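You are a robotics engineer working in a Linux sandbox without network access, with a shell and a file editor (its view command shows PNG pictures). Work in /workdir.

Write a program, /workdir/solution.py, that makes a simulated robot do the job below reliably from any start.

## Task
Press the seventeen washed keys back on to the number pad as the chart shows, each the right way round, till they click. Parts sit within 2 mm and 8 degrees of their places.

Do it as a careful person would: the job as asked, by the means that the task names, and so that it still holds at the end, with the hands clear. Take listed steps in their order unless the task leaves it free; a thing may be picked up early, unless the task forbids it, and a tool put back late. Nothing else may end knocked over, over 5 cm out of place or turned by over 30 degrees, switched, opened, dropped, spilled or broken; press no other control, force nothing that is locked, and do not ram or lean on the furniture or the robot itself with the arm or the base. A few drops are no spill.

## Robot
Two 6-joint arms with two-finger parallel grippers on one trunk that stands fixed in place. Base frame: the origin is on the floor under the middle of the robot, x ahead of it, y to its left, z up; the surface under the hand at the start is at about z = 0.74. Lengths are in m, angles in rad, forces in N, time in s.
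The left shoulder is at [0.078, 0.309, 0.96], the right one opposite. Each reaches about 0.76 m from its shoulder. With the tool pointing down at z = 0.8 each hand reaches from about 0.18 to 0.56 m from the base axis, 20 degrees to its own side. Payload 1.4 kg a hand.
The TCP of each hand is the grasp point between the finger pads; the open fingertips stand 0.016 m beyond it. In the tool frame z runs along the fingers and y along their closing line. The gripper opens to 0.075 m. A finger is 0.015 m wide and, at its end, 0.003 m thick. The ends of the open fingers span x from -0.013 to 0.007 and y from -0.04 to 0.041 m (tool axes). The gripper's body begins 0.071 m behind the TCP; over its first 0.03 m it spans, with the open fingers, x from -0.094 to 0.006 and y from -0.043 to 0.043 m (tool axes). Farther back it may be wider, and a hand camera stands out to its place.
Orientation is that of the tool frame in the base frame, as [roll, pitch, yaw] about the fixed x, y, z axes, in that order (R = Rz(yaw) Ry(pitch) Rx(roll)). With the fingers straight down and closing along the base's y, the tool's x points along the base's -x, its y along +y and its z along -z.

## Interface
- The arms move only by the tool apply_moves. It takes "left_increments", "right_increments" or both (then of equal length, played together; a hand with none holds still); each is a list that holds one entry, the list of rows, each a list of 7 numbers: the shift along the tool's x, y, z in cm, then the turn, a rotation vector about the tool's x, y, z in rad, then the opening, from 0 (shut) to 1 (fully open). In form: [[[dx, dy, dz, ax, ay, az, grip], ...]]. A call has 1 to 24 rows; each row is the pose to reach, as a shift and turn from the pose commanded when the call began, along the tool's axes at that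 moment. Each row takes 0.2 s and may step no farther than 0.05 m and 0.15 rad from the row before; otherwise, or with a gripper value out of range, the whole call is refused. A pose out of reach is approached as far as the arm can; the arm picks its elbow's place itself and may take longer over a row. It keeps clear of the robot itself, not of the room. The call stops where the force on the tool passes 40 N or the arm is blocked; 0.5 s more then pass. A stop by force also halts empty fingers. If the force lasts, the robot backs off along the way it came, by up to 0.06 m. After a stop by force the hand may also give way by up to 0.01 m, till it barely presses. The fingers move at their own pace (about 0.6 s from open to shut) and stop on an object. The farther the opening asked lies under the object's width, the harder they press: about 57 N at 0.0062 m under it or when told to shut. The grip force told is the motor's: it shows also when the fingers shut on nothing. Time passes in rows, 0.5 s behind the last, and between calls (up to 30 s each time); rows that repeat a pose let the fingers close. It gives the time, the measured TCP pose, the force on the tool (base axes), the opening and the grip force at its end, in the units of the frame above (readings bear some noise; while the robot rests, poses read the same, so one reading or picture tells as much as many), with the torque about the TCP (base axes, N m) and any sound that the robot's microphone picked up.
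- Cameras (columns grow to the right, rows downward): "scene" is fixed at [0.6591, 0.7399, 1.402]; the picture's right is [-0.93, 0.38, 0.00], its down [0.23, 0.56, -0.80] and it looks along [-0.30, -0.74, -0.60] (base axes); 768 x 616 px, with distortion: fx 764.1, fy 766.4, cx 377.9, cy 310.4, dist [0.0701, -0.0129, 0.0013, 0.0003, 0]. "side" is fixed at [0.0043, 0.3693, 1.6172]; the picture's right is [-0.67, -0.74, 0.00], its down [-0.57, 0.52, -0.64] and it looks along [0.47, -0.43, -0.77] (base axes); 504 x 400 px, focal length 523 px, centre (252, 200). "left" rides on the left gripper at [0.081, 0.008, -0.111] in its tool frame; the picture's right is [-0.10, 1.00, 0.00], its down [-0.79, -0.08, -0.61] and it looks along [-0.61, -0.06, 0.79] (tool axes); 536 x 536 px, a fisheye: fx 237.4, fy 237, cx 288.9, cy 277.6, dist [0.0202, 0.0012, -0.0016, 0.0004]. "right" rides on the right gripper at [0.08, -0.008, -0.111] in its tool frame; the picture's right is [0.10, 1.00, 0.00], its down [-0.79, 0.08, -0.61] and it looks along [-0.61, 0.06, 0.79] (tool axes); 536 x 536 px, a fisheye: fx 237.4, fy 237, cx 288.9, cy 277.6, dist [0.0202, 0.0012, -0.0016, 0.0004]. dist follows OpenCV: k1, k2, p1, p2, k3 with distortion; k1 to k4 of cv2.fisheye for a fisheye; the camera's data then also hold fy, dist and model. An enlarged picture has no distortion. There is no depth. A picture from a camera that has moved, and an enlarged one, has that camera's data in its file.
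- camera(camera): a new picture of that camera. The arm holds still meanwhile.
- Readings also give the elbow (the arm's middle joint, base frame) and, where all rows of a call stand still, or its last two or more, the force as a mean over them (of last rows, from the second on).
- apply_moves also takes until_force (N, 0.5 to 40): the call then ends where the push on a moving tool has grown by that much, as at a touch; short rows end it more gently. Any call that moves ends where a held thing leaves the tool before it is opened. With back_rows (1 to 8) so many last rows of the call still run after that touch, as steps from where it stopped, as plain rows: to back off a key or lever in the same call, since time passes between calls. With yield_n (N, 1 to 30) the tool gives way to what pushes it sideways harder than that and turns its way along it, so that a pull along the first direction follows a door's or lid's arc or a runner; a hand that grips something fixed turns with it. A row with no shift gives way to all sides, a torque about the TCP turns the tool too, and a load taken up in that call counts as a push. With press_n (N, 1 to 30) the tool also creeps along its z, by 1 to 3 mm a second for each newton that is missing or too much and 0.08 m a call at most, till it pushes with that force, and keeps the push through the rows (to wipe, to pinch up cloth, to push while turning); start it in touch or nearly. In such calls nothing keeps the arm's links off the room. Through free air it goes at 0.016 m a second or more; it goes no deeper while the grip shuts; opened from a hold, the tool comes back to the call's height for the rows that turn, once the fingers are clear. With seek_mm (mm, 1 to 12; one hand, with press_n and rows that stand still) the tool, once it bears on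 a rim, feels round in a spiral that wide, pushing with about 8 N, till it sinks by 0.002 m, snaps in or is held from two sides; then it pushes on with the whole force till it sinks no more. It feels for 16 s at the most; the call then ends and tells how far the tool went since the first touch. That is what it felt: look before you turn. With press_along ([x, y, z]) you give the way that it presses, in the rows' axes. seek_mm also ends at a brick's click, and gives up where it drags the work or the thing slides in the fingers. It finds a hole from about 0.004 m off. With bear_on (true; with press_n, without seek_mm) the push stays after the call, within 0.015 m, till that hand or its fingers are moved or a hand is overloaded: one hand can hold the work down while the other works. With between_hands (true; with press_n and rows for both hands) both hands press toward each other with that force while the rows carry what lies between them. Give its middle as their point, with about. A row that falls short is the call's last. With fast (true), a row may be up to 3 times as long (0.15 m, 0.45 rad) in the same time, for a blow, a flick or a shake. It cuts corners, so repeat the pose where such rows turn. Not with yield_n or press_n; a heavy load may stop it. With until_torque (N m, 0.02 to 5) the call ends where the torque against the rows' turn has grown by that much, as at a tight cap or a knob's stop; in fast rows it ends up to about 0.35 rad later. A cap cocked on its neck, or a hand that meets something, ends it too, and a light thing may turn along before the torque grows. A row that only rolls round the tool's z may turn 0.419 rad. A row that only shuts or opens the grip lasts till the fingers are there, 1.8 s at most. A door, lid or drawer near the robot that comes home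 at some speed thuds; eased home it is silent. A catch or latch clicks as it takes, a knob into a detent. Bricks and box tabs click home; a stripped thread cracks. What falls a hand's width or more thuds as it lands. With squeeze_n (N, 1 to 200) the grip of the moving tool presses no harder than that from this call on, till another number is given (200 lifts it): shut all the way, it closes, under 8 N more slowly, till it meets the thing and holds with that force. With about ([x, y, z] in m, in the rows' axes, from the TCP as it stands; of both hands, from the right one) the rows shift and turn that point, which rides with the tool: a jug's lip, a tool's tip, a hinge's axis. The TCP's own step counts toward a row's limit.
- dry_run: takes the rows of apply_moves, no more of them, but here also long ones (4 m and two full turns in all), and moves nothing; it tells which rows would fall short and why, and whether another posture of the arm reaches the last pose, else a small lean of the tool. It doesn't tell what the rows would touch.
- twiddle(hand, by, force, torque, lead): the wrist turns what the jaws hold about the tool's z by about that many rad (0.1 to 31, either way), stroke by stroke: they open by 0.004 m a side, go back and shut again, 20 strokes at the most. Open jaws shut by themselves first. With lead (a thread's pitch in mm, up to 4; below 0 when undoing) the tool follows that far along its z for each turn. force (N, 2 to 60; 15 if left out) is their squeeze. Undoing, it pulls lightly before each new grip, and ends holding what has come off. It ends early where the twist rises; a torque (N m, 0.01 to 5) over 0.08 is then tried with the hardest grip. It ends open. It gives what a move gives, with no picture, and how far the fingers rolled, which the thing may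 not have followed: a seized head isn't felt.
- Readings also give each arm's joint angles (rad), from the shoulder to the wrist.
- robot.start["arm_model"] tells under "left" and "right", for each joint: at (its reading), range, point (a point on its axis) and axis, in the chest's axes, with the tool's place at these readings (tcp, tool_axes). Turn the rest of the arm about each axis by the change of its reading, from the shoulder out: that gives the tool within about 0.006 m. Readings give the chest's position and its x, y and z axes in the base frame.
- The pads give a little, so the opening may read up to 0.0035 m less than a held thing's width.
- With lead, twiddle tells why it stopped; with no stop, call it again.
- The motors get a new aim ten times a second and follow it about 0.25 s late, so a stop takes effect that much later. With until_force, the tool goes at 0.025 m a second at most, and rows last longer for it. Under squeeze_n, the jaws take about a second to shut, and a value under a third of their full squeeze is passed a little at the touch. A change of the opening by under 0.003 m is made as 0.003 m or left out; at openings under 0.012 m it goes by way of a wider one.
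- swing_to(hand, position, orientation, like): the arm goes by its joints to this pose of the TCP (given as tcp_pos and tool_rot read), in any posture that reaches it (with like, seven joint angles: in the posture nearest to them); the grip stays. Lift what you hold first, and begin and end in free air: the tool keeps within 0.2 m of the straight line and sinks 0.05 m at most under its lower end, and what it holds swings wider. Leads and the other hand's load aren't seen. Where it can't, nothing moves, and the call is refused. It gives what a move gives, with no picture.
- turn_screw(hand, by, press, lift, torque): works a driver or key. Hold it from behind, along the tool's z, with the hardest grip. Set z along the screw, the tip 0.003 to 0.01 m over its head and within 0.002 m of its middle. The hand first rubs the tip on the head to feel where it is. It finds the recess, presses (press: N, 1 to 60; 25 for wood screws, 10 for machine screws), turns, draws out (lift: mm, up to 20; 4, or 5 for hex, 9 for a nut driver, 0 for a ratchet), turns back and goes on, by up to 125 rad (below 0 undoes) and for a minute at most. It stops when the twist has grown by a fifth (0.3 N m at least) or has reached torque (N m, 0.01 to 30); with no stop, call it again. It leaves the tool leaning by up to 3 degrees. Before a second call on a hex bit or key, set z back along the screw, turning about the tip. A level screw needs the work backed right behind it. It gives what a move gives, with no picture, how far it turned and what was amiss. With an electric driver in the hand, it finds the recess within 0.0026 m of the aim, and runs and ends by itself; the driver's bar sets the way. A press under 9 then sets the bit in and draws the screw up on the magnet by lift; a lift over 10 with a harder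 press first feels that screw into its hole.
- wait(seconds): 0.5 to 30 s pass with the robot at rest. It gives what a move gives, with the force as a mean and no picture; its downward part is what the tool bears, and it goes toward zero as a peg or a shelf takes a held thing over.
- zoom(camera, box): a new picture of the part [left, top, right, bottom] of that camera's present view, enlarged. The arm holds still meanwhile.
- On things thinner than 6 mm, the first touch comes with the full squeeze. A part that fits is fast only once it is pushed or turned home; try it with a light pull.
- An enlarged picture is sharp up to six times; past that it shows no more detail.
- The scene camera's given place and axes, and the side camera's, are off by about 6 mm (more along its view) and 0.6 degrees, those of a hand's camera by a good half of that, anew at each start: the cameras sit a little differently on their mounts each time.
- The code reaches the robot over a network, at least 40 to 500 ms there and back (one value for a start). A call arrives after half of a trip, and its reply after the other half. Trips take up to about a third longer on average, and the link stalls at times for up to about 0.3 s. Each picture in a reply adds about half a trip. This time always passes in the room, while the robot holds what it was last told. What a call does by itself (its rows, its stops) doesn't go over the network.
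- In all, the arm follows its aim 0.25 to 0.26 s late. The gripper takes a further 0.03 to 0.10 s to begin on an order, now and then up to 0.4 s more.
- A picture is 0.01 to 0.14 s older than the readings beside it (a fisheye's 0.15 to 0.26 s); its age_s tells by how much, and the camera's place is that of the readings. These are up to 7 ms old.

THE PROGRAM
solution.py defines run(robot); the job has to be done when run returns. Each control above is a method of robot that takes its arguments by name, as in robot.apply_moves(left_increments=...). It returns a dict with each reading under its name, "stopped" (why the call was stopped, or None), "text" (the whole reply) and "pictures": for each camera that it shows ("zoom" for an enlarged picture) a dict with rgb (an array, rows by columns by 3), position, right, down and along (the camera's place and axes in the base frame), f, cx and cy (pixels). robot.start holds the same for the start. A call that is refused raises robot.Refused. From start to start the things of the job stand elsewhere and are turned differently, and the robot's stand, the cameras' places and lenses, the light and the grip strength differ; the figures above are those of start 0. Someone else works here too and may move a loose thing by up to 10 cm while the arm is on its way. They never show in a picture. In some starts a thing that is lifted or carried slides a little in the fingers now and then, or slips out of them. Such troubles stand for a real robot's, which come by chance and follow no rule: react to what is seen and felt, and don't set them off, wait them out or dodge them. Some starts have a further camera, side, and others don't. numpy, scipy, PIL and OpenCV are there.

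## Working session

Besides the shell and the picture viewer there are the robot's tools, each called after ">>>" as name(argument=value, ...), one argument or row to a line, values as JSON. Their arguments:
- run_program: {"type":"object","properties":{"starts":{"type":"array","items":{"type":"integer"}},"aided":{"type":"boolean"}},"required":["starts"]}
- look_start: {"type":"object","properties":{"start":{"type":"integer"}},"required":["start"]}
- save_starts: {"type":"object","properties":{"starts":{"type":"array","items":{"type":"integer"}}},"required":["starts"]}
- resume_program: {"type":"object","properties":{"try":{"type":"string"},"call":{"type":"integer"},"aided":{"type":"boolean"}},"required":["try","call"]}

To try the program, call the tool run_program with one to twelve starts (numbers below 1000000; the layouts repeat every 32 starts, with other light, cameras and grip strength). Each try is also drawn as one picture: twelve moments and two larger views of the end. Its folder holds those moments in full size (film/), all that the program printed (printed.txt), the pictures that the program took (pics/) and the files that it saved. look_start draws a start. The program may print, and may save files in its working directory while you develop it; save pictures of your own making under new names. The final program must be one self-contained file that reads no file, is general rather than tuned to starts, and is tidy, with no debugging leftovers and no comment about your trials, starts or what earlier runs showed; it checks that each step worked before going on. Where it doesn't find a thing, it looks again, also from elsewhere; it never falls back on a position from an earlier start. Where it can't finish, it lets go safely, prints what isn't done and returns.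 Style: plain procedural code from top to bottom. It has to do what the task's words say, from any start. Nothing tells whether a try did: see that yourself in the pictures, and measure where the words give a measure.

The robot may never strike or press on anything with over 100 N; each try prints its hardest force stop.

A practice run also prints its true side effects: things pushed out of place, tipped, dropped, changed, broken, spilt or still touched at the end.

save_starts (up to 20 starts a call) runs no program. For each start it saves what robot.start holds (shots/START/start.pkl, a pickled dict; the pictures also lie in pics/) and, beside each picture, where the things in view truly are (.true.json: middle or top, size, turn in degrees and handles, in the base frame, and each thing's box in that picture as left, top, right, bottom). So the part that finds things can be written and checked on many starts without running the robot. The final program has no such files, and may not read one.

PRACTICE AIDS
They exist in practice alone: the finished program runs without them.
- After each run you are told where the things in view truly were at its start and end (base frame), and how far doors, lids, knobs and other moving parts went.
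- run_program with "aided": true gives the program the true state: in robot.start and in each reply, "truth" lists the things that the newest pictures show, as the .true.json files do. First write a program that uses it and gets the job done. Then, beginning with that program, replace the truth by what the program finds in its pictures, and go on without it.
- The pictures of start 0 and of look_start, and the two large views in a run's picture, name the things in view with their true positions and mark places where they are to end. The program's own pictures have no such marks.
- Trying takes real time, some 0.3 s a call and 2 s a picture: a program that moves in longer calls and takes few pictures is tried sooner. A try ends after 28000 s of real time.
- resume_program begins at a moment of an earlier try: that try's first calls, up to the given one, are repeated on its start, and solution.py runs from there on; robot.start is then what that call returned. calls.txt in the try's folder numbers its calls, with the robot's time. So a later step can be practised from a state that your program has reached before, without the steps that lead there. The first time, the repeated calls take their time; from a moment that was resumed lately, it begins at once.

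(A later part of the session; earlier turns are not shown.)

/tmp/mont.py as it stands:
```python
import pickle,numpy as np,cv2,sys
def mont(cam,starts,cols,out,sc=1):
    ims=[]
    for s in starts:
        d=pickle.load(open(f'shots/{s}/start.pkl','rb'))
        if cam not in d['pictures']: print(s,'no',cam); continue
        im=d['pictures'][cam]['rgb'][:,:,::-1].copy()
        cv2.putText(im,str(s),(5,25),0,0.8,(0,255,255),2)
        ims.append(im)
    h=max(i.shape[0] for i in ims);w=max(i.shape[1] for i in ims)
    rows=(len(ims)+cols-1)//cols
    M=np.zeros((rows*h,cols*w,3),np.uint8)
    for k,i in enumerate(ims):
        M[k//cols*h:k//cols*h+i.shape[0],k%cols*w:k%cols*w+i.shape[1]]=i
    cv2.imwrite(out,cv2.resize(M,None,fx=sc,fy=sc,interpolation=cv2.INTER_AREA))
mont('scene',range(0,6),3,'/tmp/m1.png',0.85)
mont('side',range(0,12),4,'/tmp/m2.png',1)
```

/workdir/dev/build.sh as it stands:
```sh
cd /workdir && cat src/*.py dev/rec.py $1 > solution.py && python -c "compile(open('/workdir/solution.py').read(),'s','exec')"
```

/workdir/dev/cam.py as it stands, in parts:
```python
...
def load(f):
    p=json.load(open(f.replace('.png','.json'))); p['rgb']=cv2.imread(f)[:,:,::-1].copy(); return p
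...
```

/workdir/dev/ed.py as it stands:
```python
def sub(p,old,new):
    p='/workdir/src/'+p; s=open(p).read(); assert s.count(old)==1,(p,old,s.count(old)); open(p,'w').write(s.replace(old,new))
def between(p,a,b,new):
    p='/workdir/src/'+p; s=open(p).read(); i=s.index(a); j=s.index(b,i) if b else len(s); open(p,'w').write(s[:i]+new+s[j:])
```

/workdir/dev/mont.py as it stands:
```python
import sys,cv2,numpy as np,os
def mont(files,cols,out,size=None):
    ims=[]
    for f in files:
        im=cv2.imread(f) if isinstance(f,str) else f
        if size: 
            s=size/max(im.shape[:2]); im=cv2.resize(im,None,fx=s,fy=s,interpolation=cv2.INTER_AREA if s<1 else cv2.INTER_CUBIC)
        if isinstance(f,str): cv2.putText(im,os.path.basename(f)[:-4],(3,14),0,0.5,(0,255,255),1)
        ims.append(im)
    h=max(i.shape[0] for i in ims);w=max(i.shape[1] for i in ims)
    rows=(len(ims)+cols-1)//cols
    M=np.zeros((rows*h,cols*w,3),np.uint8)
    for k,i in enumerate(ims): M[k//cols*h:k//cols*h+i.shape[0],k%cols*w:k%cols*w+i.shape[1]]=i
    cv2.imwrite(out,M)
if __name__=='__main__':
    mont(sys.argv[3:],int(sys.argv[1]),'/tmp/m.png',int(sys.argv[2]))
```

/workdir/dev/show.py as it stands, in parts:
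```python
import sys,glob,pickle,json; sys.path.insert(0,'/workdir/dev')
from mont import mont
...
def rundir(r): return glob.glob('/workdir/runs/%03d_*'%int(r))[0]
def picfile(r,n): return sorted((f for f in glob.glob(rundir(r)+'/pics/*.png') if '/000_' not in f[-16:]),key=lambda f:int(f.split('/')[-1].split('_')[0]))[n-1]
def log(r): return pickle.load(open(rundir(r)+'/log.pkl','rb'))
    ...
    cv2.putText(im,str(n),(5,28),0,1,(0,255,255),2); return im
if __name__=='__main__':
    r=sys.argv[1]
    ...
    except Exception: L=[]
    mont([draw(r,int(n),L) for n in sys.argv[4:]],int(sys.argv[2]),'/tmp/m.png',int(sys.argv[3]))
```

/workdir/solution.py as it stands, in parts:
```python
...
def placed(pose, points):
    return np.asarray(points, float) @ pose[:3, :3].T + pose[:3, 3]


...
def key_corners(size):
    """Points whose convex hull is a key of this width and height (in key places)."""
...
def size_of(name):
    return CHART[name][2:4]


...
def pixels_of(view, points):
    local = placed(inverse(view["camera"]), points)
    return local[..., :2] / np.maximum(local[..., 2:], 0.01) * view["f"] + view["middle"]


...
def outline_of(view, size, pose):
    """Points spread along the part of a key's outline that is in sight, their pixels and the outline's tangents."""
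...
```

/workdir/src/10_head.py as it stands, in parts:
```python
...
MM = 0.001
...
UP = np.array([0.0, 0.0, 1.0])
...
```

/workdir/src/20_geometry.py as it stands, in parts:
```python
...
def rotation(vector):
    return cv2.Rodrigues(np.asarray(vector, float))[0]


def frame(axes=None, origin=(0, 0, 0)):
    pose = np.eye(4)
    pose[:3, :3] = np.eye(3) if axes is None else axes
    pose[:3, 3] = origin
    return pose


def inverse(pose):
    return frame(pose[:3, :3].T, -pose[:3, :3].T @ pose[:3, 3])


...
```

>>> run_program(
  starts=[1,2,3,4],
  aided=true,
)

```text
start 1: the program crashed; ended at 263 s after 150 calls; force stops 0; side effects: none; picture: runs/021_start1/film.png
truly, at the start (base frame, m): blue key middle [0.376, -0.145, 0.747], turned -73.0 degrees; grey key middle [0.507, 0.238, 0.747], turned -84.0 degrees; grey key middle [0.337, 0.234, 0.747], turned -78.0 degrees; grey key middle [0.618, 0.206, 0.747], turned -50.0 degrees; white key middle [0.509, -0.189, 0.747], turned -77.0 degrees; white key middle [0.555, 0.192, 0.747], turned -139.0 degrees; white key middle [0.655, -0.253, 0.747], turned -97.0 degrees; grey key middle [0.491, 0.321, 0.747], turned -64.0 degrees; white key middle [0.61, -0.212, 0.747], turned -119.0 degrees; white key middle [0.369, 0.326, 0.747], turned -122.0 degrees; white key middle [0.396, 0.12, 0.747], turned -76.0 degrees; white key middle [0.475, -0.286, 0.747], turned -60.0 degrees; white key middle [0.574, -0.121, 0.747], turned -62.0 degrees; white key middle [0.433, -0.169, 0.747], turned -54.0 degrees; orange key middle [0.367, -0.201, 0.747], turned -108.0 degrees; white key middle [0.401, -0.1, 0.747], turned -7.0 degrees
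truly, at the end (base frame, m): blue key middle [0.532, 0.049, 0.772], turned -90.0 degrees; grey key middle [0.507, 0.238, 0.747], turned -84.0 degrees; grey key middle [0.337, 0.234, 0.747], turned -78.0 degrees; grey key middle [0.618, 0.206, 0.747], turned -50.0 degrees; white key middle [0.509, -0.189, 0.747], turned -77.0 degrees; white key middle [0.555, 0.192, 0.747], turned -139.0 degrees; white key middle [0.655, -0.253, 0.747], turned -97.0 degrees; grey key middle [0.491, 0.321, 0.747], turned -64.0 degrees; white key middle [0.61, -0.212, 0.747], turned -119.0 degrees; white key middle [0.369, 0.326, 0.747], turned -122.0 degrees; white key middle [0.396, 0.12, 0.747], turned -76.0 degrees; white key middle [0.475, -0.286, 0.747], turned -60.0 degrees; white key middle [0.574, -0.121, 0.747], turned -62.0 degrees; white key middle [0.433, -0.169, 0.747], turned -54.0 degrees; orange key middle [0.367, -0.201, 0.747], turned -108.0 degrees; white key middle [0.401, -0.1, 0.747], turned -7.0 degrees
call cap

start 2: the program crashed; ended at 257 s after 150 calls; force stops 0; side effects: none; picture: runs/021_start2/film.png
truly, at the start (base frame, m): blue key middle [0.364, -0.131, 0.747], turned -113.0 degrees; grey key middle [0.362, 0.091, 0.747], turned -86.0 degrees; grey key middle [0.361, 0.177, 0.747], turned -105.0 degrees; grey key middle [0.506, 0.176, 0.747], turned -78.0 degrees; white key middle [0.382, -0.065, 0.747], turned -55.0 degrees; white key middle [0.548, 0.104, 0.747], turned -81.0 degrees; white key middle [0.524, -0.389, 0.747], turned -42.0 degrees; grey key middle [0.425, 0.168, 0.747], turned -79.0 degrees; white key middle [0.564, -0.258, 0.747], turned -123.0 degrees; white key middle [0.303, 0.146, 0.747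], turned -127.0 degrees; white key middle [0.492, 0.136, 0.747], turned -54.0 degrees; white key middle [0.392, -0.327, 0.747], turned -95.0 degrees; white key middle [0.446, -0.165, 0.747], turned -104.0 degrees; white key middle [0.555, -0.187, 0.747], turned -32.0 degrees; orange key middle [0.497, -0.349, 0.747], turned -89.0 degrees; white key middle [0.39, -0.176, 0.747], turned 25.0 degrees
truly, at the end (base frame, m): blue key middle [0.532, -0.001, 0.772], turned -90.0 degrees; grey key middle [0.532, -0.02, 0.772], turned -90.0 degrees; grey key middle [0.361, 0.177, 0.747], turned -105.0 degrees; grey key middle [0.506, 0.176, 0.747], turned -78.0 degrees; white key middle [0.382, -0.065, 0.747], turned -55.0 degrees; white key middle [0.548, 0.104, 0.747], turned -81.0 degrees; white key middle [0.524, -0.389, 0.747], turned -42.0 degrees; grey key middle [0.425, 0.168, 0.747], turned -79.0 degrees; white key middle [0.564, -0.258, 0.747], turned -123.0 degrees; white key middle [0.303, 0.146, 0.747], turned -127.0 degrees; white key middle [0.492, 0.136, 0.747], turned -54.0 degrees; white key middle [0.392, -0.327, 0.747], turned -95.0 degrees; white key middle [0.446, -0.165, 0.747], turned -104.0 degrees; white key middle [0.555, -0.187, 0.747], turned -32.0 degrees; orange key middle [0.497, -0.349, 0.747], turned -89.0 degrees; white key middle [0.39, -0.176, 0.747], turned 25.0 degrees
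call cap

start 3: the program crashed; ended at 252 s after 150 calls; force stops 0; side effects: none; picture: runs/021_start3/film.png
truly, at the start (base frame, m): blue key middle [0.541, -0.197, 0.747], turned -75.0 degrees; grey key middle [0.427, 0.027, 0.747], turned -53.0 degrees; grey key middle [0.43, 0.085, 0.747], turned -90.0 degrees; grey key middle [0.531, 0.136, 0.747], turned -54.0 degrees; white key middle [0.387, -0.159, 0.747], turned -80.0 degrees; white key middle [0.53, 0.029, 0.747], turned -127.0 degrees; white key middle [0.569, -0.4, 0.747], turned -66.0 degrees; grey key middle [0.599, 0.24, 0.747], turned -98.0 degrees; white key middle [0.603, -0.197, 0.747], turned -140.0 degrees; white key middle [0.499, 0.239, 0.747], turned -97.0 degrees; white key middle [0.592, 0.043, 0.747], turned -53.0 degrees; white key middle [0.599, -0.443, 0.747], turned -89.0 degrees; white key middle [0.586, -0.266, 0.747], turned -99.0 degrees; white key middle [0.462, -0.217, 0.747], turned -55.0 degrees; orange key middle [0.44, -0.296, 0.747], turned -89.0 degrees; white key middle [0.544, -0.345, 0.747], turned 18.0 degrees
truly, at the end (base frame, m): blue key middle [0.582, -0.052, 0.772], turned -90.0 degrees; grey key middle [0.427, 0.027, 0.747], turned -53.0 degrees; grey key middle [0.43, 0.085, 0.747], turned -90.0 degrees; grey key middle [0.531, 0.136, 0.747], turned -54.0 degrees; white key middle [0.387, -0.159, 0.747], turned -80.0 degrees; white key middle [0.53, 0.029, 0.747], turned -127.0 degrees; white key middle [0.569, -0.4, 0.747], turned -66.0 degrees; grey key middle [0.599, 0.24, 0.747], turned -98.0 degrees; white key middle [0.603, -0.197, 0.747], turned -140.0 degrees; white key middle [0.499, 0.239, 0.747], turned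 -97.0 degrees; white key middle [0.592, 0.043, 0.747], turned -53.0 degrees; white key middle [0.599, -0.443, 0.747], turned -89.0 degrees; white key middle [0.586, -0.266, 0.747], turned -99.0 degrees; white key middle [0.462, -0.217, 0.747], turned -55.0 degrees; orange key middle [0.44, -0.296, 0.747], turned -89.0 degrees; white key middle [0.544, -0.345, 0.747], turned 18.0 degrees
call cap

start 4: the program crashed; ended at 284 s after 150 calls; force stops 0; side effects: np divide is still touched; picture: runs/021_start4/film.png
truly, at the start (base frame, m): blue key middle [0.319, -0.257, 0.747], turned -78.0 degrees; grey key middle [0.502, 0.132, 0.747], turned -49.0 degrees; grey key middle [0.426, 0.128, 0.747], turned -78.0 degrees; grey key middle [0.509, -0.012, 0.747], turned -29.0 degrees; white key middle [0.482, -0.33, 0.747], turned -118.0 degrees; white key middle [0.509, 0.071, 0.747], turned -94.0 degrees; white key middle [0.609, -0.388, 0.747], turned -98.0 degrees; grey key middle [0.597, 0.217, 0.747], turned -108.0 degrees; white key middle [0.645, -0.333, 0.747], turned 19.0 degrees; white key middle [0.304, 0.176, 0.747], turned -99.0 degrees; white key middle [0.462, 0.074, 0.747], turned -34.0 degrees; white key middle [0.424, -0.385, 0.747], turned -73.0 degrees; white key middle [0.56, -0.27, 0.747], turned -79.0 degrees; white key middle [0.385, -0.281, 0.747], turned -67.0 degrees; orange key middle [0.493, -0.43, 0.747], turned -113.0 degrees; white key middle [0.46, -0.236, 0.747], turned -7.0 degrees
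truly, at the end (base frame, m): blue key middle [0.532, -0.102, 0.772], turned -90.0 degrees; grey key middle [0.363, -0.007, 0.764], turned -90.0 degrees; grey key middle [0.426, 0.128, 0.747], turned -78.0 degrees; grey key middle [0.509, -0.012, 0.747], turned -29.0 degrees; white key middle [0.482, -0.33, 0.747], turned -118.0 degrees; white key middle [0.509, 0.071, 0.747], turned -94.0 degrees; white key middle [0.609, -0.388, 0.747], turned -98.0 degrees; grey key middle [0.597, 0.217, 0.747], turned -108.0 degrees; white key middle [0.645, -0.333, 0.747], turned 19.0 degrees; white key middle [0.304, 0.176, 0.747], turned -99.0 degrees; white key middle [0.462, 0.074, 0.747], turned -34.0 degrees; white key middle [0.424, -0.385, 0.747], turned -73.0 degrees; white key middle [0.56, -0.27, 0.747], turned -79.0 degrees; white key middle [0.385, -0.281, 0.747], turned -67.0 degrees; orange key middle [0.493, -0.43, 0.747], turned -113.0 degrees; white key middle [0.46, -0.236, 0.747], turned -7.0 degrees
call cap
```

```bash
cd /workdir; for d in runs/02[1-4]*; do echo == $d; ls -l --time-style=full-iso $d/dbg.txt | cut -c30-; grep -v "^  read\|^  cal" $d/dbg.txt | cut -c1-150 | head -60; done
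```

```text
== runs/021_start1
 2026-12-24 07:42:21.534644367 +0000 runs/021_start1/dbg.txt
  pad 1.6342431813441212 [489.5  21.2 740. ] -87.99999999999999
  mount left 7 [-1.5 -0.7  0.7  1.  -0.4 -2.6]
  mount right 12 [-4.1 -0.6  0.6 -0.7  4.4 -0.1]
PAD [505.7  27.8 740. ] -89.25015624913267
KEY Num cost 7.4 ('left', 35) t 149.7 call 82 [ 393.1 -140.5  745.3] -72 0
  relay cost 0.6
  relay right 20 [360.   0. 740.] -89 0
   see Num 46 [0.96, 0.74] [ 0.2 -0.1  2.2 -0.3 -0.3 -0.1]
   see Num 47 [0.94, 0.65] [-0.8  0.1 -0.6 -0.2 -0.1 -0. ]
     trim 3 2.13 -> 0.49
   held 48 [0.94, 0.77] [-0.3  0.7  0.2 -0.4  2.2  0.2] 0.0177 [ 0.1 -5.4  3.1]
KEY Num cost 0.3 ('left', 30) t 179.2 call 97 [359.    0.1 749.1] -89 0
   see Num 49 [0.94, 0.52] [-1.4 -0.4 -1.8  0.2 -0.3 -1. ]
   see Num 50 [0.92, 0.56] [ 1.7  1.  -0.9  0.3 -1.3 -0.3]
     trim 6 2.55 -> 0.47
   see Num 51 [0.9, 0.57] [ 0.9  0.5  0.1 -0.1 -1.3  0.3]
     trim 5 1.08 -> 0.25
   held 52 [0.89, 0.81] [ 0.1  1.9 -0.9  0.5  0.4  0.7] 0.015 [-0.1 -2.5  9.8]
   held 53 [0.87, 0.93] [ 0.  -0.1  0.   0.1  0.1  0.2] 0.015 [-0.1 -2.5  9.8]
   over 53 10 [ 1.3 -0.1 24.1  0.2 -0.3  0.1]
   held 54 [0.89, 0.83] [ 0.   0.  -0.  -0.1 -0.1 -0.1] 0.015 [-0.1 -2.5  9.8]
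   over 54 9 [ 0.9  0.1  8.9  0.3 -0.2 -0.3]
     trim 6 1.81 -> 0.14
   held 55 [0.88, 0.92] [-0.   0.   0.   0.1 -0.  -0. ] 0.015 [-0.1 -2.5  9.8]
   over 55 10 [ 1.7  1.7  9.2  0.8 -0.3 -0.2]
     trim 1 0.60 -> 0.18
   held 56 [0.89, 0.87] [-0.  -0.   0.   0.1  0.1  0.2] 0.015 [-0.1 -2.4  9.8]
   over 56 11 [-0.1 -0.1  1.1  0.2  0.3 -0.1]
     press 14 [-0.47, 0.04, 11.41] snap 0.015
   open 0.018 0.1
   seated 57 [0.93, 0.82] [-0.  -0.2  0.1 -0.2  0.1 -0.3]
KEY / cost 0.3 ('left', 30) t 244.0 call 138 [516.6 248.3 744.6] 97 0
   see / 58 [0.97, 0.47] [-1.8 -1.6  2.5  0.1 -0.1 -0.4]
   see / 59 [0.95, 0.6] [-0.2  1.3 -0.   0.1 -0.3  0.2]
== runs/021_start2
 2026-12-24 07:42:32.094643892 +0000 runs/021_start2/dbg.txt
  pad 0.6196603284363587 [492.4 -25.6 740. ] -91.99999999999999
  mount left 7 [-8.6 -2.1  5.2 -2.2  6.5  3.4]
  mount right 12 [-6.1  4.2 -1.1 -2.8  2.2 -2.8]
PAD [496.  -34.1 740. ] -90.64711174147581
KEY Num cost 0.7 ('right', 35) t 122.4 call 69 [ 365.5 -135.4  744.8] -114 0
   see Num 44 [0.96, 0.52] [-0.2  0.4  2.8 -0.1 -0.2  0. ]
   see Num 45 [0.95, 0.39] [ 0.8 -0.4 -1.1 -0.3 -0.6  0.1]
     trim 10 1.68 -> 0.37
   see Num 46 [0.95, 0.52] [-0.   0.5  0.1 -0.1 -0.7  0.2]
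     trim 1 0.86 -> 0.44
   held 47 [0.88, 0.9] [-0.1  1.2 -0.3 -0.2  0.4  0.2] 0.0152 [ 0.  -2.4  9.1]
   held 48 [0.91, 0.89] [-0.   0.1 -0.1 -0.2  0.  -0. ] 0.0152 [ 0.  -2.5  9.1]
   over 48 10 [ 1.2 -0.5 21.9 -0.6  0.   0.1]
   held 49 [0.91, 0.86] [ 0.1  0.1 -0.1 -0.1 -0.  -0. ] 0.0152 [-0.  -2.6  9.3]
   over 49 9 [ 1.4 -0.2  8.1 -0.1 -0.1 -0. ]
     trim 4 2.94 -> 0.31
   held 50 [0.92, 0.85] [ 0.   0.1 -0.  -0.1 -0.2 -0. ] 0.0152 [ 0.  -2.7  9.3]
   over 50 9 [-1.4  1.3  8.4  0.   0.3  0.1]
     trim 0 0.31 -> 0.31
   held 51 [0.9, 0.86] [-0.  -0.   0.   0.3 -0.   0. ] 0.0152 [ 0.  -2.6  9.3]
   over 51 10 [ 0.3 -0.2  1.  -0.1 -0.2  0. ]
     press 14 [0.62, -0.1, 10.53]  0.0152
     press 18 [1.97, 1.15, 16.47] snap 0.0152
   open 0.0182 0.1
   seated 52 [0.92, 0.8] [ 0.1  0.  -0.1 -0.4  0.  -0.1]
KEY / cost 0.6 ('right', 30) t 182.2 call 105 [368.1  92.1 748.1] -87 0
   see / 53 [0.98, 0.47] [-6.3 -3.6  2.2  0.7 -0.3  0.9]
   see / 54 [0.97, 0.45] [ 0.3  0.6 -0.9  0.7 -0.4 -0.7]
     trim 7 4.32 -> 0.47
   see / 55 [0.96, 0.37] [ 0.9 -0.7 -0.1  0.8 -1.  -0. ]
     trim 1 1.06 -> 0.40
   held 56 [0.95, 0.88] [-0.2  2.1 -0.7 -0.2  0.6 -0.1] 0.0152 [ 0.1 -2.6  9.8]
   held 57 [0.97, 0.94] [ 0.1 -0.  -0.1  0.  -0.1  0. ] 0.0152 [ 0.  -2.6  9.9]
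   over 57 11 [-1.4  2.2 26.4  0.2  0.4 -0. ]
   held 58 [0.97, 0.52] [-0.   0.  -0.   0.1 -0.2  0.1] 0.0152 [ 0.1 -2.6  9.9]
   over 58 11 [ 0.5  1.7  9.   0.5 -0.1 -0.1]
     trim 11 1.79 -> 1.30
   held 59 [0.96, 0.54] [-0.  -0.1  0.   0.3  0.1 -0.2] 0.0152 [ 0.1 -2.5  9.9]
   over 59 11 [-1.1  2.   8.7  0.9  0.3 -0.2]
     trim 0 0.34 -> 0.34
   held 60 [0.96, 0.73] [-0.   0.1 -0.  -0.2 -0.   0. ] 0.0152 [ 0.1 -2.7  9.9]
   over 60 12 [ 0.3 -0.1  0.9  0.1 -0.2 -0.2]
     press 14 [1.93, 1.08, 10.81] snap 0.0152
   open 0.0182 0.0
   seated 61 [0.99, 0.66] [ 0.   0.2 -0.2  0.2 -0.1 -0.2]
KEY x cost 1.2 ('right', 35) t 245.5 call 145 [369.2 172.4 751.3] 164 0
   see x 62 [0.98, 0.52] [-9.2  2.  -0.1  0.7  0.6  0.3]
   see x 63 [0.97, 0.43] [-0.7  1.9 -1.8  0.3 -0.  -0.6]
== runs/021_start3
 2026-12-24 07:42:24.162644249 +0000 runs/021_start3/dbg.txt
  pad 2.3699620198975966 [558.1 -97.3 740. ] -91.99999999999999
  mount left 7 [-0.6 -1.3 -2.7  1.5  7.   0.6]
  mount right 12 [-0.6 -2.3  0.7 -0.8 -0.3  0.7]
PAD [531.5 -88.1 740. ] -90.35388032984892
KEY Num cost 0.7 ('right', 35) t 109.0 call 63 [ 527.8 -204.5  748.9] -76 0
   see Num 42 [0.06, 0.0] True
KEY Num cost 0.7 ('right', 35) t 119.4 call 70 [ 463.7 -259.1  745.2] -87 0
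   see Num 47 [0.96, 0.57] [-5.  -1.9  4.3 -0.3 -0.7  0.2]
   see Num 48 [0.91, 0.57] [-3.  -0.2  0.2  0.  -0.7  0.7]
     trim 3 3.94 -> 0.07
   see Num 49 [0.91, 0.53] [-0.   0.3  0.   0.1 -0.5  0.1]
     trim 0 0.34 -> 0.34
   held 50 [0.85, 0.8] [-0.1  2.4 -0.8  0.2 -0.3 -0.7] 0.0152 [ 0.2 -3.2  9.8]
  SET ASIDE Num 0.0152
   held 51 [0.85, 0.76] [-0.   0.1 -0.   0.1  0.   0. ] 0.0152 [ 0.2 -3.2  9.8]
  relay cost 1.9
KEY Num cost 0.7 ('right', 35) t 156.0 call 88 [357.9   1.  747.5] -90 0
   see Num 52 [0.92, 0.65] [-0.8 -0.2  3.1  0.6 -0.3  0.5]
   see Num 53 [0.92, 0.65] [-0.1 -0.5 -1.1  0.6 -0.5 -0.4]
     trim 11 3.17 -> 1.07
   see Num 54 [0.92, 0.67] [ 0.6 -0.4  0.2  0.5 -0.5 -0.1]
     trim 3 2.09 -> 0.45
   see Num 55 [0.93, 0.64] [-0.2 -0.4 -0.2  0.4 -0.7 -0. ]
     trim 4 0.72 -> 0.37
   held 56 [0.9, 0.92] [-0.2  1.6 -0.5 -0.2  0.3 -0.2] 0.0152 [ 0.1 -2.7  9.6]
   held 57 [0.69, 0.87] [-0.   0.1 -0.1 -0.2  0.   0.1] 0.0152 [ 0.2 -2.8  9.7]
   over 57 9 [-3.7  1.7 22.6 -0.2  0.3  0.3]
   held 58 [0.72, 0.86] [ 0.1  0.  -0.1 -0.1 -0.   0. ] 0.0152 [ 0.1 -2.8  9.8]
   over 58 9 [-1.5  0.5 10.1  0.4  0.1  0. ]
     trim 11 1.58 -> 0.55
   held 59 [0.72, 0.94] [-0.   0.   0.   0.1  0.  -0. ] 0.0152 [ 0.1 -2.8  9.7]
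   over 59 10 [-1.5  1.2  9.2  0.9 -0.1 -0.1]
     trim 1 0.73 -> 0.24
   held 60 [0.73, 0.87] [ 0.   0.  -0.1  0.   0.   0. ] 0.0152 [ 0.1 -2.8  9.8]
   over 60 10 [-1.2  1.5  9.2  1.1 -0.1 -0.2]
     trim 0 0.28 -> 0.28
   held 61 [0.73, 0.61] [-0.1  0.   0.1  0.4 -0.1 -0. ] 0.0152 [ 0.2 -2.7  9.8]
   over 61 10 [ 0.  -0.2  1.9  0.9 -0.6 -0.3]
     press 14 [2.93, 0.87, 10.94] snap 0.0152
   open 0.0183 0.1
   seated 62 [0.94, 0.86] [-0.   0.2 -0.   0.2  0.3 -0.4]
KEY / cost 0.6 ('right', 30) t 237.4 call 142 [416.2  21.8 745.4] 127 0
   see / 63 [0.97, 0.55] [-4.1  2.4  4.9  1.3 -0.4  0.7]
   see / 64 [0.98, 0.6] [ 0.2  0.5 -1.2  0.8  0.  -0.5]
== runs/021_start4
 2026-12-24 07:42:38.294643614 +0000 runs/021_start4/dbg.txt
  pad 0.9100176411401201 [ 512.2 -125.6  740. ] -87.99999999999999
  mount right 7 [ 3.   2.4  1.7 -3.2  2.7 -2. ]
  mount left 12 [-1.7  0.1  0.7 -1.7  7.  -1.4]
PAD [ 486.6 -122.6  740. ] -90.30502739776624
KEY Num cost 0.1 ('right', 25) t 138.2 call 76 [ 312.  -247.6  748.9] -79 0
   see Num 46 [0.97, 0.56] [-0.1 -2.6 -1.6 -0.1  0.1  0.2]
   see Num 47 [0.96, 0.41] [-1.5 -0.9 -0.6  0.1  0.1 -0.2]
     trim 11 0.94 -> 1.86
   held 48 [0.92, 0.71] [-0.1  2.2 -0.8  0.1 -0.3  0.1] 0.015 [ 0.1 -2.7 10.3]
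   held 49 [0.96, 0.78] [ 0.1  0.  -0.2 -0.5  0.  -0.1] 0.015 [ 0.  -2.8 10.4]
   over 49 9 [-1.1  2.  27.   0.1  0.2  0. ]
   held 50 [0.82, 0.67] [-0.   0.   0.   0.1 -0.  -0. ] 0.015 [ 0.  -2.9 10.4]
   over 50 8 [-0.7  2.9 10.9  0.8  0.2 -0. ]
     trim 2 0.67 -> 0.35
   held 51 [0.94, 0.76] [ 0.  -0.  -0.  -0.  -0.1  0.1] 0.015 [ 0.  -2.8 10.4]
   over 51 9 [ 0.3 -0.1  0.9 -0.1 -0.2  0.1]
     press 14 [1.87, 0.59, 11.05] snap 0.015
   open 0.0182 0.0
   seated 52 [0.95, 0.62] [ 0.  -0.2  0.1 -0.5  0.   0.1]
KEY / cost 4.9 ('right', 35) t 199.7 call 109 [496.9 138.1 749.5] -49 0
  relay cost 0.0
  relay left 20 [360.   0. 740.] -90 0
   see / 53 [0.97, 0.43] [-0.3  5.  -0.8  0.1  0.2  0.7]
   see / 54 [0.96, 0.52] [ 0.8  1.4 -1.2  0.  -0.  -0.5]
     trim 9 5.30 -> 1.17
   see / 55 [0.94, 0.68] [ 0.  -0.6 -0.2  0.2 -0.9 -0.3]
     trim 1 1.23 -> 0.76
   held 56 [0.93, 0.74] [ 0.3  2.2 -0.9  1.7 -1.3  0.4] 0.0178 [-0.2 -6.9  3.8]
KEY / cost 0.0 ('right', 20) t 252.4 call 134 [357.4   0.4 746.6] -91 0
   see / 57 [0.97, 0.44] [-5.   1.7  4.6  0.6 -0.9  0.5]
   see / 58 [0.98, 0.45] [ 1.1  0.4 -1.2  0.5 -0.3 -0.1]
     trim 6 3.17 -> 0.06
   see / 59 [0.98, 0.53] [-0.3 -0.2  0.1  0.3 -0.3 -0.2]
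     trim 0 0.40 -> 0.40
```

```bash
cd /workdir
sed -i "s#^def rundir.*#def rundir(r): r=str(r).split('.'); return glob.glob('/workdir/runs/%03d_start%s'%(int(r[0]),r[1] if r[1:] else '*'))[0]#" dev/show.py
cat > /tmp/a.py <<'E'
import sys; sys.path.insert(0,'/workdir/dev')
from show import *
def crop(r,n,S=530,k=-1):
    e=[e for e in log(r) if e.get('pose') is not None and e['view']['n']==n][k]
    im=cv2.imread(picfile(r,n)).astype(np.float32)
    p=pixels_of(e['view'],placed(e['pose'],key_corners(e.get('size') or size_of(e['name']))))
    c=p.mean(0); h=int(np.ptp(p,axis=0).max()*0.62); x0,y0=int(c[0]-h),int(c[1]-h)
    crop=cv2.copyMakeBorder(im,300,300,300,300,0)[y0+300:y0+300+2*h,x0+300:x0+300+2*h]; s=S/(2*h)
    crop=np.clip(255*(crop/np.percentile(crop,97))**0.7,0,255).astype(np.uint8)
    crop=cv2.resize(crop,(S,S),interpolation=cv2.INTER_CUBIC)
    for q in outline_of(e['view'],e.get('size') or size_of(e['name']),e['pose'])[1]: cv2.circle(crop,tuple(np.round((q-[x0,y0]+.5)*s-.5).astype(int).tolist()),1,(255,0,255),-1)
    cv2.putText(crop,'%s:%d'%(r,n),(5,25),0,.8,(0,255,255),2)
    return crop
if __name__=='__main__':
    mont([crop(a.split(':')[0],int(a.split(':')[1]),int(sys.argv[2])) for a in sys.argv[3:]],int(sys.argv[1]),'/tmp/m.png',int(sys.argv[2]))
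E
cp /tmp/a.py dev/crop.py; python dev/crop.py 3 480 21.3:49 21.2:55 21.4:47 21.3:50 21.2:56 21.4:48
cat > /tmp/t.py <<'E'
import pickle,glob,numpy as np
np.set_printoptions(precision=1,suppress=True,linewidth=200)
for f in ['runs/021_start2/sends.pkl','runs/021_start4/sends.pkl']:
    S=pickle.load(open(f,'rb')); k=0
    for s in S:
        if s['by']=='trim' and k<34:
            k+=1
            q0=s['m0']-s['play']*np.tanh((s['a0']-s['m0'])/.003); q1=s['m1']-s['play']*np.tanh((s['aims'][-1]-s['m1'])/.003)
            want=s['aims'][2]-s['aims'][0]
            print(s['call'],'%.2f'%q0[2],'want',want[[1,3,4]]*1e3,'peak',(s['aims'][1]-q0)[[1,3,4]]*1e3,'got',(q1-q0)*1e3)
E
python /tmp/t.py
```

```text
74 2.25 want [ 6.2 -7.4  2. ] peak [ 39.8 -34.8  27.7] got [  0.6   7.8  -0.9 -13.5   0.5   0.1]
75 2.24 want [-1.   7.2  2.5] peak [-37.8  36.5  29.2] got [-0.9 -5.6 -0.1 12.6  0.5  0.2]
76 2.24 want [ 4.4 -5.   0. ] peak [ 36.3 -29.2  13.4] got [-1.3 13.5 -0.6 -1.7 -0.9  0. ]
77 2.24 want [-9.5 -2.  -1.4] peak [-48.5 -26.3 -25.4] got [ -0.7 -12.8   0.5  -4.   -2.9   0. ]
78 2.24 want [3.  1.3 0. ] peak [32.2 25.7 13.4] got [ 4.6  7.1 -0.1  1.8  0.5  0. ]
79 2.24 want [-2.5 -1.1  8.7] peak [-36.4 -24.   39.4] got [-3.8 -1.7  0.3 -2.2  5.4 -0.5]
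80 2.24 want [-2.2  1.2 -4.3] peak [-36.3  25.2 -29. ] got [ 4.  -4.2 -0.2  4.  -3.4  0.6]
81 2.24 want [ 3.5 -3.1  7.1] peak [ 30.9 -26.4  38.7] got [-1.1  1.6  0.3 -5.3  8.2  0.6]
82 2.24 want [ 1.5  2.  -3.1] peak [ 28.9  25.1 -27.7] got [ 1.7  4.1  0.1  7.  -0.1 -0.1]
83 2.24 want [-2.1 -5.4  0. ] peak [-35.1 -28.8  14.5] got [-1.2 -2.3 -0.1 -5.  -0.2 -0.4]
85 2.24 want [-0.7  0.  -4.3] peak [-32.9   6.6 -30.9] got [ 0.5 -0.  -0.4 -0.3 -5.5 -0.3]
93 1.20 want [  0.  -11.7  -5.2] peak [  8.2 -41.2 -30.8] got [ -0.3   0.1  -0.5 -15.1  -3.6   0.2]
94 1.20 want [ 0.   4.  -2.3] peak [  8.2  26.6 -27.3] got [-0.6 -0.4  0.4  6.  -3.   0.4]
95 1.20 want [ 0. -2. -1.] peak [  8.2 -24.9 -25. ] got [ 0.5  0.7 -1.5 -0.1 -2.5 -0.6]
96 1.20 want [0.  0.  2.9] peak [ 8.2  5.1 32.1] got [-0.1  0.1  0.1  1.1  2.5  0.7]
110 1.44 want [ 9.3 -4.   7.6] peak [ 42.7 -26.   38.6] got [  0.2   3.1  -0.2 -11.    6.8   1.4]
111 1.44 want [6.2 7.2 1.6] peak [40.1 31.1 30. ] got [-0.1  3.8  0.3  5.5  4.5  0.5]
112 1.44 want [ 2.3  1.5 -3.4] peak [ 35.5  23.3 -27.8] got [-1.5 -0.5  0.4  0.3 -1.3 -0.5]
113 1.44 want [ 2.4  0.8 -6.2] peak [ 37.   22.9 -33.1] got [-2.1  0.4 -0.2  5.6 -9.6 -1.6]
114 1.44 want [ 1.6 -4.4 -2.6] peak [ 36.9 -24.5 -26. ] got [ 2.   0.  -0.  -2.  -0.9  1.8]
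115 1.44 want [ 2.  -2.3  4. ] peak [ 38.3 -22.7  32.1] got [ 0.2  3.2 -0.7 -5.7  4.7 -0.3]
116 1.44 want [-0.8  3.9  0. ] peak [-35.2  25.6  13.2] got [-0.3 -0.5  0.2  4.7 -0.1 -0.1]
118 1.44 want [ 0.  -1.5  5.5] peak [ 15.2 -19.8  34.1] got [-1.3  0.1 -0.3 -1.5  4.2  0.3]
126 1.15 want [ 0.  -4.2 -7.2] peak [ 15.8 -23.6 -32.7] got [ 1.4  0.5 -1.4 -6.1 -3.8  0.3]
127 1.15 want [0.  3.1 0. ] peak [15.8 21.5 14.2] got [-0.2  0.2  0.7  1.   1.2  1.5]
128 1.15 want [ 0.   1.6 -1.1] peak [ 15.8  20.4 -25.2] got [-1.1 -0.1 -0.   4.2 -3.  -0.9]
129 1.15 want [ 0.  -2.4 -1.7] peak [ 15.8 -19.9 -25.2] got [ 0.4 -0.   0.1 -0.1 -3.7 -0.1]
130 1.15 want [ 0.  -2.4  3. ] peak [ 15.8 -21.2  31. ] got [ 1.5  0.1  0.  -0.4  4.6  0.6]
131 1.15 want [ 0.  -2.2  2.7] peak [ 15.8 -22.   29.7] got [-0.8  0.2 -0.   0.3  2.8  0.1]
132 1.15 want [ 0.  -2.4 -2.4] peak [ 15.8 -23.5 -25.2] got [-0.2 -0.1  0.5 -6.8 -2.3  0.6]
133 1.15 want [ 0.   4.  -0.8] peak [ 15.8  22.7 -22.9] got [ 0.3  0.8 -0.7  1.1 -1.8 -0.7]
134 1.15 want [0.  3.5 1.8] peak [15.8 23.3 28.3] got [-0.2 -0.2 -0.   2.   3.9  0.3]
135 1.15 want [ 0.   1.5 -2.6] peak [ 15.8  21.1 -25.1] got [-1.4 -0.6  0.6  4.7 -4.3 -0.8]
136 1.15 want [ 0.  -3.5 -2.5] peak [ 15.8 -23.1 -24.1] got [ 1.9  1.2 -1.4 -5.7 -2.   0.6]
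82 2.68 want [ 3.9 -5.1  2.9] peak [ 36.7 -33.4  27.6] got [ 3.3  7.7  0.4 -5.2  4.7  1. ]
83 2.68 want [-4.   0.   3.2] peak [-42.1   9.3  27.1] got [ -1.7 -11.5   0.   -0.    4.1  -0.7]
84 2.68 want [ 7.7  0.  -3.7] peak [ 40.5   9.3 -28.1] got [-3.2 12.2  0.1 -0.6 -5.2 -1.1]
85 2.68 want [-4.8  0.  -3. ] peak [-41.3   9.3 -26.4] got [ -1.4 -12.4   0.7   0.2  -6.6   0.4]
86 2.68 want [ 7.5 -1.5  1.6] peak [ 38.2 -28.   24.2] got [ 4.3  9.2 -0.3 -5.2  1.1  1.3]
87 2.68 want [-1.7  4.1  6.9] peak [-34.6  28.5  32.4] got [ 4.7 -7.4  0.1  4.1  8.  -0.5]
88 2.68 want [5.8 0.  5.2] peak [34.8  9.3 29.3] got [-3.7  9.5 -0.2 -0.3  5.3  0.3]
89 2.68 want [-3.9  0.  -5. ] peak [-35.9   9.3 -27.6] got [ 1.8 -6.4  0.3  0.2 -6.4 -0.6]
90 2.68 want [2.6 0.  3.6] peak [28.2  9.3 26.9] got [-0.9  1.7 -0.5 -0.   5.2  0.3]
91 2.68 want [ 1.   0.  -2.7] peak [ 26.3   9.3 -23.5] got [-1.9  5.   0.6  0.5 -1.5 -0.4]
92 2.68 want [-4.3 -0.9 -3.9] peak [-35.3 -25.2 -25.9] got [ 1.1 -7.8  0.7 -4.6 -7.1  0.8]
93 2.68 want [3.4 2.5 4.8] peak [27.8 26.1 27.9] got [ 2.9  1.7 -1.   4.4  4.4 -0.3]
101 1.38 want [ 0.   0.  -3.4] peak [  9.5   9.6 -23.4] got [-0.5 -0.7  1.  -0.4 -0.9 -0.3]
102 1.38 want [ 0.  -1.  -3.9] peak [  9.5 -21.  -25.5] got [ 2.4  0.1 -0.2 -0.4  0.4 -0.4]
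116 1.40 want [10.2  0.   7.2] peak [48.5  9.  36.6] got [ 2.3 12.6 -0.2  0.1  5.9  0.2]
117 1.40 want [-2.2  0.   6.9] peak [-41.3   9.   36.8] got [ 0.3 -0.5  2.6  0.8  7.6 -0. ]
118 1.40 want [-2.9 -2.9  0. ] peak [-43.3 -31.1  11.7] got [  0.   -0.1   1.1 -13.   -0.5  -0.4]
119 1.40 want [-3.3  8.7  0. ] peak [-45.3  35.5  11.7] got [-0.3 -0.2  0.5  9.6  1.1  0.1]
120 1.40 want [-3.4  0.   0. ] peak [-47.    8.6  11.7] got [-0.2 -0.   0.1 -0.1 -0.  -0.1]
121 1.40 want [-3.4  0.   0. ] peak [-48.7   8.6  11.7] got [ 0.3 -1.1  1.3 -0.2 -0.   0.1]
122 1.40 want [-3.  -2.3  0. ] peak [-49.2 -28.2  11.7] got [-1.   0.1 -0.1 -1.8 -0.3  0.4]
123 1.40 want [-3.1  0.  -3.1] peak [-51.    8.6 -31.2] got [ 2.8  0.3  4.1 -0.6 -3.   0.8]
124 1.40 want [-5.3 -3.9  7. ] peak [-56.  -30.9  36.6] got [-1.2 -2.1 -1.1 -5.2  5.5 -0.3]
126 1.40 want [-2.2  0.  -4.2] peak [-53.    8.6 -32.9] got [ 0.6 -0.4 -0.1  0.2 -3.1 -0.1]
142 1.75 want [ 7.1 -5.7  9.8] peak [ 38.3 -27.5  34.4] got [-0.2  1.2  0.5 -0.3 10.9 -0.3]
143 1.75 want [ 5.7 -6.2 -1.6] peak [ 38.2 -30.2 -24. ] got [-2.4  2.2 -0.1 -2.2 -5.3 -0.2]
144 1.75 want [ 3.4 -3.8 -1.8] peak [ 36.5 -28.6 -22.5] got [ 0.7  2.   1.4 -1.2 -2.3  0.7]
145 1.76 want [ 0.8 -4.1  2.3] peak [ 33.3 -30.4  22.7] got [ 0.4  0.4 -0.2 -7.   0.9 -0.9]
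146 1.76 want [0.5 2.9 2. ] peak [33.1 26.8 23. ] got [1.3 0.2 0.3 5.6 0.5 0.5]
147 1.76 want [ 0.  -3.   4.5] peak [ 13.3 -27.2  27.5] got [ 0.9  0.4 -0.4 -2.4  6.5  1.4]
```

View /tmp/m.png

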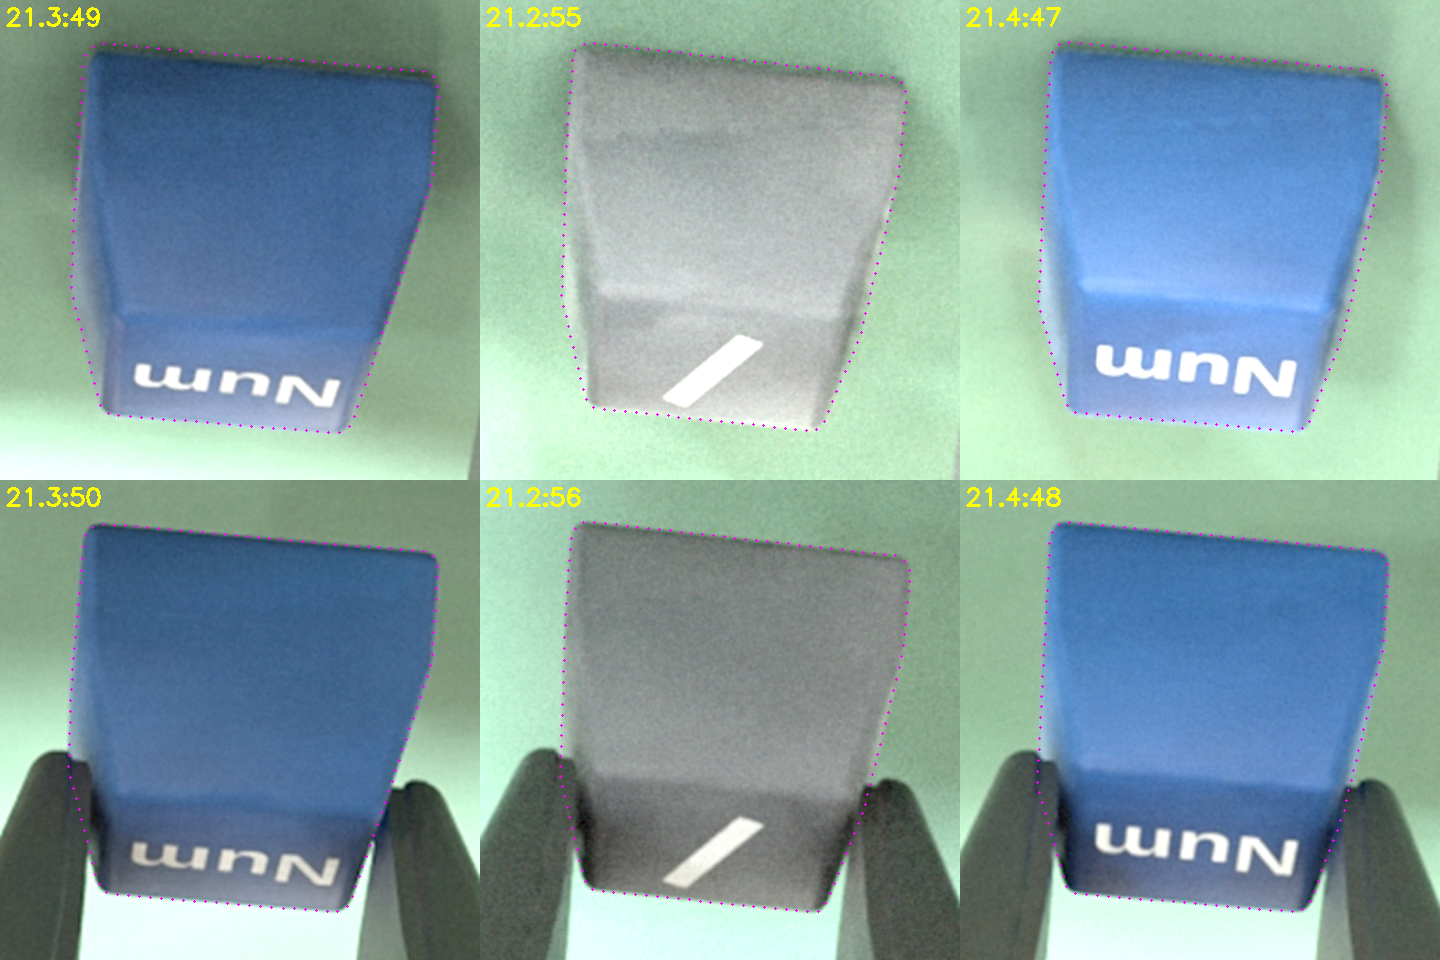

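```bash
cd /workdir && cat > /tmp/t.py <<'E'
import sys; sys.path.insert(0,'/workdir/dev')
from show import *
np.set_printoptions(precision=2)
for r in ['21.1','21.2','21.3','21.4']:
    S=pickle.load(open(rundir(r)+'/sends.pkl','rb')); L=[e for e in log(r) if e['tag']=='pad' and e['view']['n']>20]
    calls=open(rundir(r)+'/calls.txt').read().splitlines()
    zc=[int(c.split()[0].strip(':')) for c in calls if 'zoom' in c]
    last=None
    for e in L:
        c=zc[e['view']['n']-1]; s=[s for s in S if s['call']<c and s['hand']==e['hand']][-1]
        q=s['m1']-s['play']*np.tanh((s['aims'][-1]-s['m1'])/.003)
        v=e['view']; tip=inverse(v['mount'])@frame(origin=[0,0,.025])
        d=((v['camera']@tip)[:3,3]-(e['before']@tip)[:3,3])/MM
        p=(v['camera']@tip)[:3,3]-[.078,.309*(1 if e['hand']=='left' else -1),0]; b=np.arctan2(p[1],p[0]); d=rotation(-UP*b)@d
        print(r,v['n'],s['by'],'innov r,t,z',d,*(() if last is None or s['by']=='follow' else ('dJ1 mm %.2f'%((q-last)[0]*np.hypot(*p[:2])/MM),'aim-read %.1f'%((s['aims'][-1]-s['m1'])[0]/MM))))
        last=q
E
head -3 runs/021_start1/calls.txt; python /tmp/t.py; python -c "
import pickle; s=pickle.load(open('/workdir/shots/0/start.pkl','rb')); print(s['arm_model']['left']['axis'][0], s['left_joint angles'], s['left_tcp_pos'])"
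```

```text
1 2.0 s apply_moves
2 7.5 s apply_moves
3 8.3 s apply_moves
21.1 53 follow innov r,t,z [-0.55 -3.05  0.06]
21.1 54 follow innov r,t,z [ 0.66 -0.68  0.57]
21.1 55 trim innov r,t,z [-0.15 -0.71 -0.23] dJ1 mm 0.19 aim-read 1.8
21.1 56 lower innov r,t,z [ 0.48 -0.11  0.96] dJ1 mm 0.16 aim-read 1.2
21.1 57 follow innov r,t,z [ 0.64 -0.73 -0.09]
21.2 48 follow innov r,t,z [-0.79  0.71 -0.9 ]
21.2 49 follow innov r,t,z [-0.5  -0.96  0.14]
21.2 50 trim innov r,t,z [ 0.04  0.33 -0.32] dJ1 mm -0.19 aim-read 1.8
21.2 51 lower innov r,t,z [ 0.29 -0.88  0.74] dJ1 mm 0.78 aim-read 1.0
21.2 52 follow innov r,t,z [ 0.38  0.73 -0.11]
21.2 57 follow innov r,t,z [ 0.11  0.74 -0.07]
21.2 58 follow innov r,t,z [-0.01 -0.08  0.01]
21.2 59 trim innov r,t,z [-0.37 -0.23 -0.11] dJ1 mm 0.92 aim-read 1.8
21.2 60 lower innov r,t,z [0.29 0.01 0.71] dJ1 mm 0.23 aim-read 1.5
21.2 61 follow innov r,t,z [0.14 0.6  0.39]
21.3 57 follow innov r,t,z [ 1.78  0.64 -0.28]
21.3 58 follow innov r,t,z [0.1  0.62 0.52]
21.3 59 trim innov r,t,z [-0.12  0.28 -0.31] dJ1 mm 1.29 aim-read 1.7
21.3 60 trim innov r,t,z [0.11 0.36 0.29] dJ1 mm 0.01 aim-read 2.1
21.3 61 lower innov r,t,z [ 0.98 -0.27  1.67] dJ1 mm 0.22 aim-read 1.9
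21.3 62 follow innov r,t,z [ 0.27  0.62 -0.59]
21.4 49 follow innov r,t,z [-0.9   0.15 -0.36]
21.4 50 follow innov r,t,z [0.14 0.22 0.06]
21.4 51 lower innov r,t,z [ 0.3  -0.88  0.92] dJ1 mm 1.20 aim-read -0.2
21.4 52 follow innov r,t,z [ 0.29  0.28 -0.71]
[0.0, 0.0, -1.0] [-0.459, 0.124, 0.0, 1.702, 1.346, 1.578, -0.443] [0.2823, 0.432, 0.9793]
```

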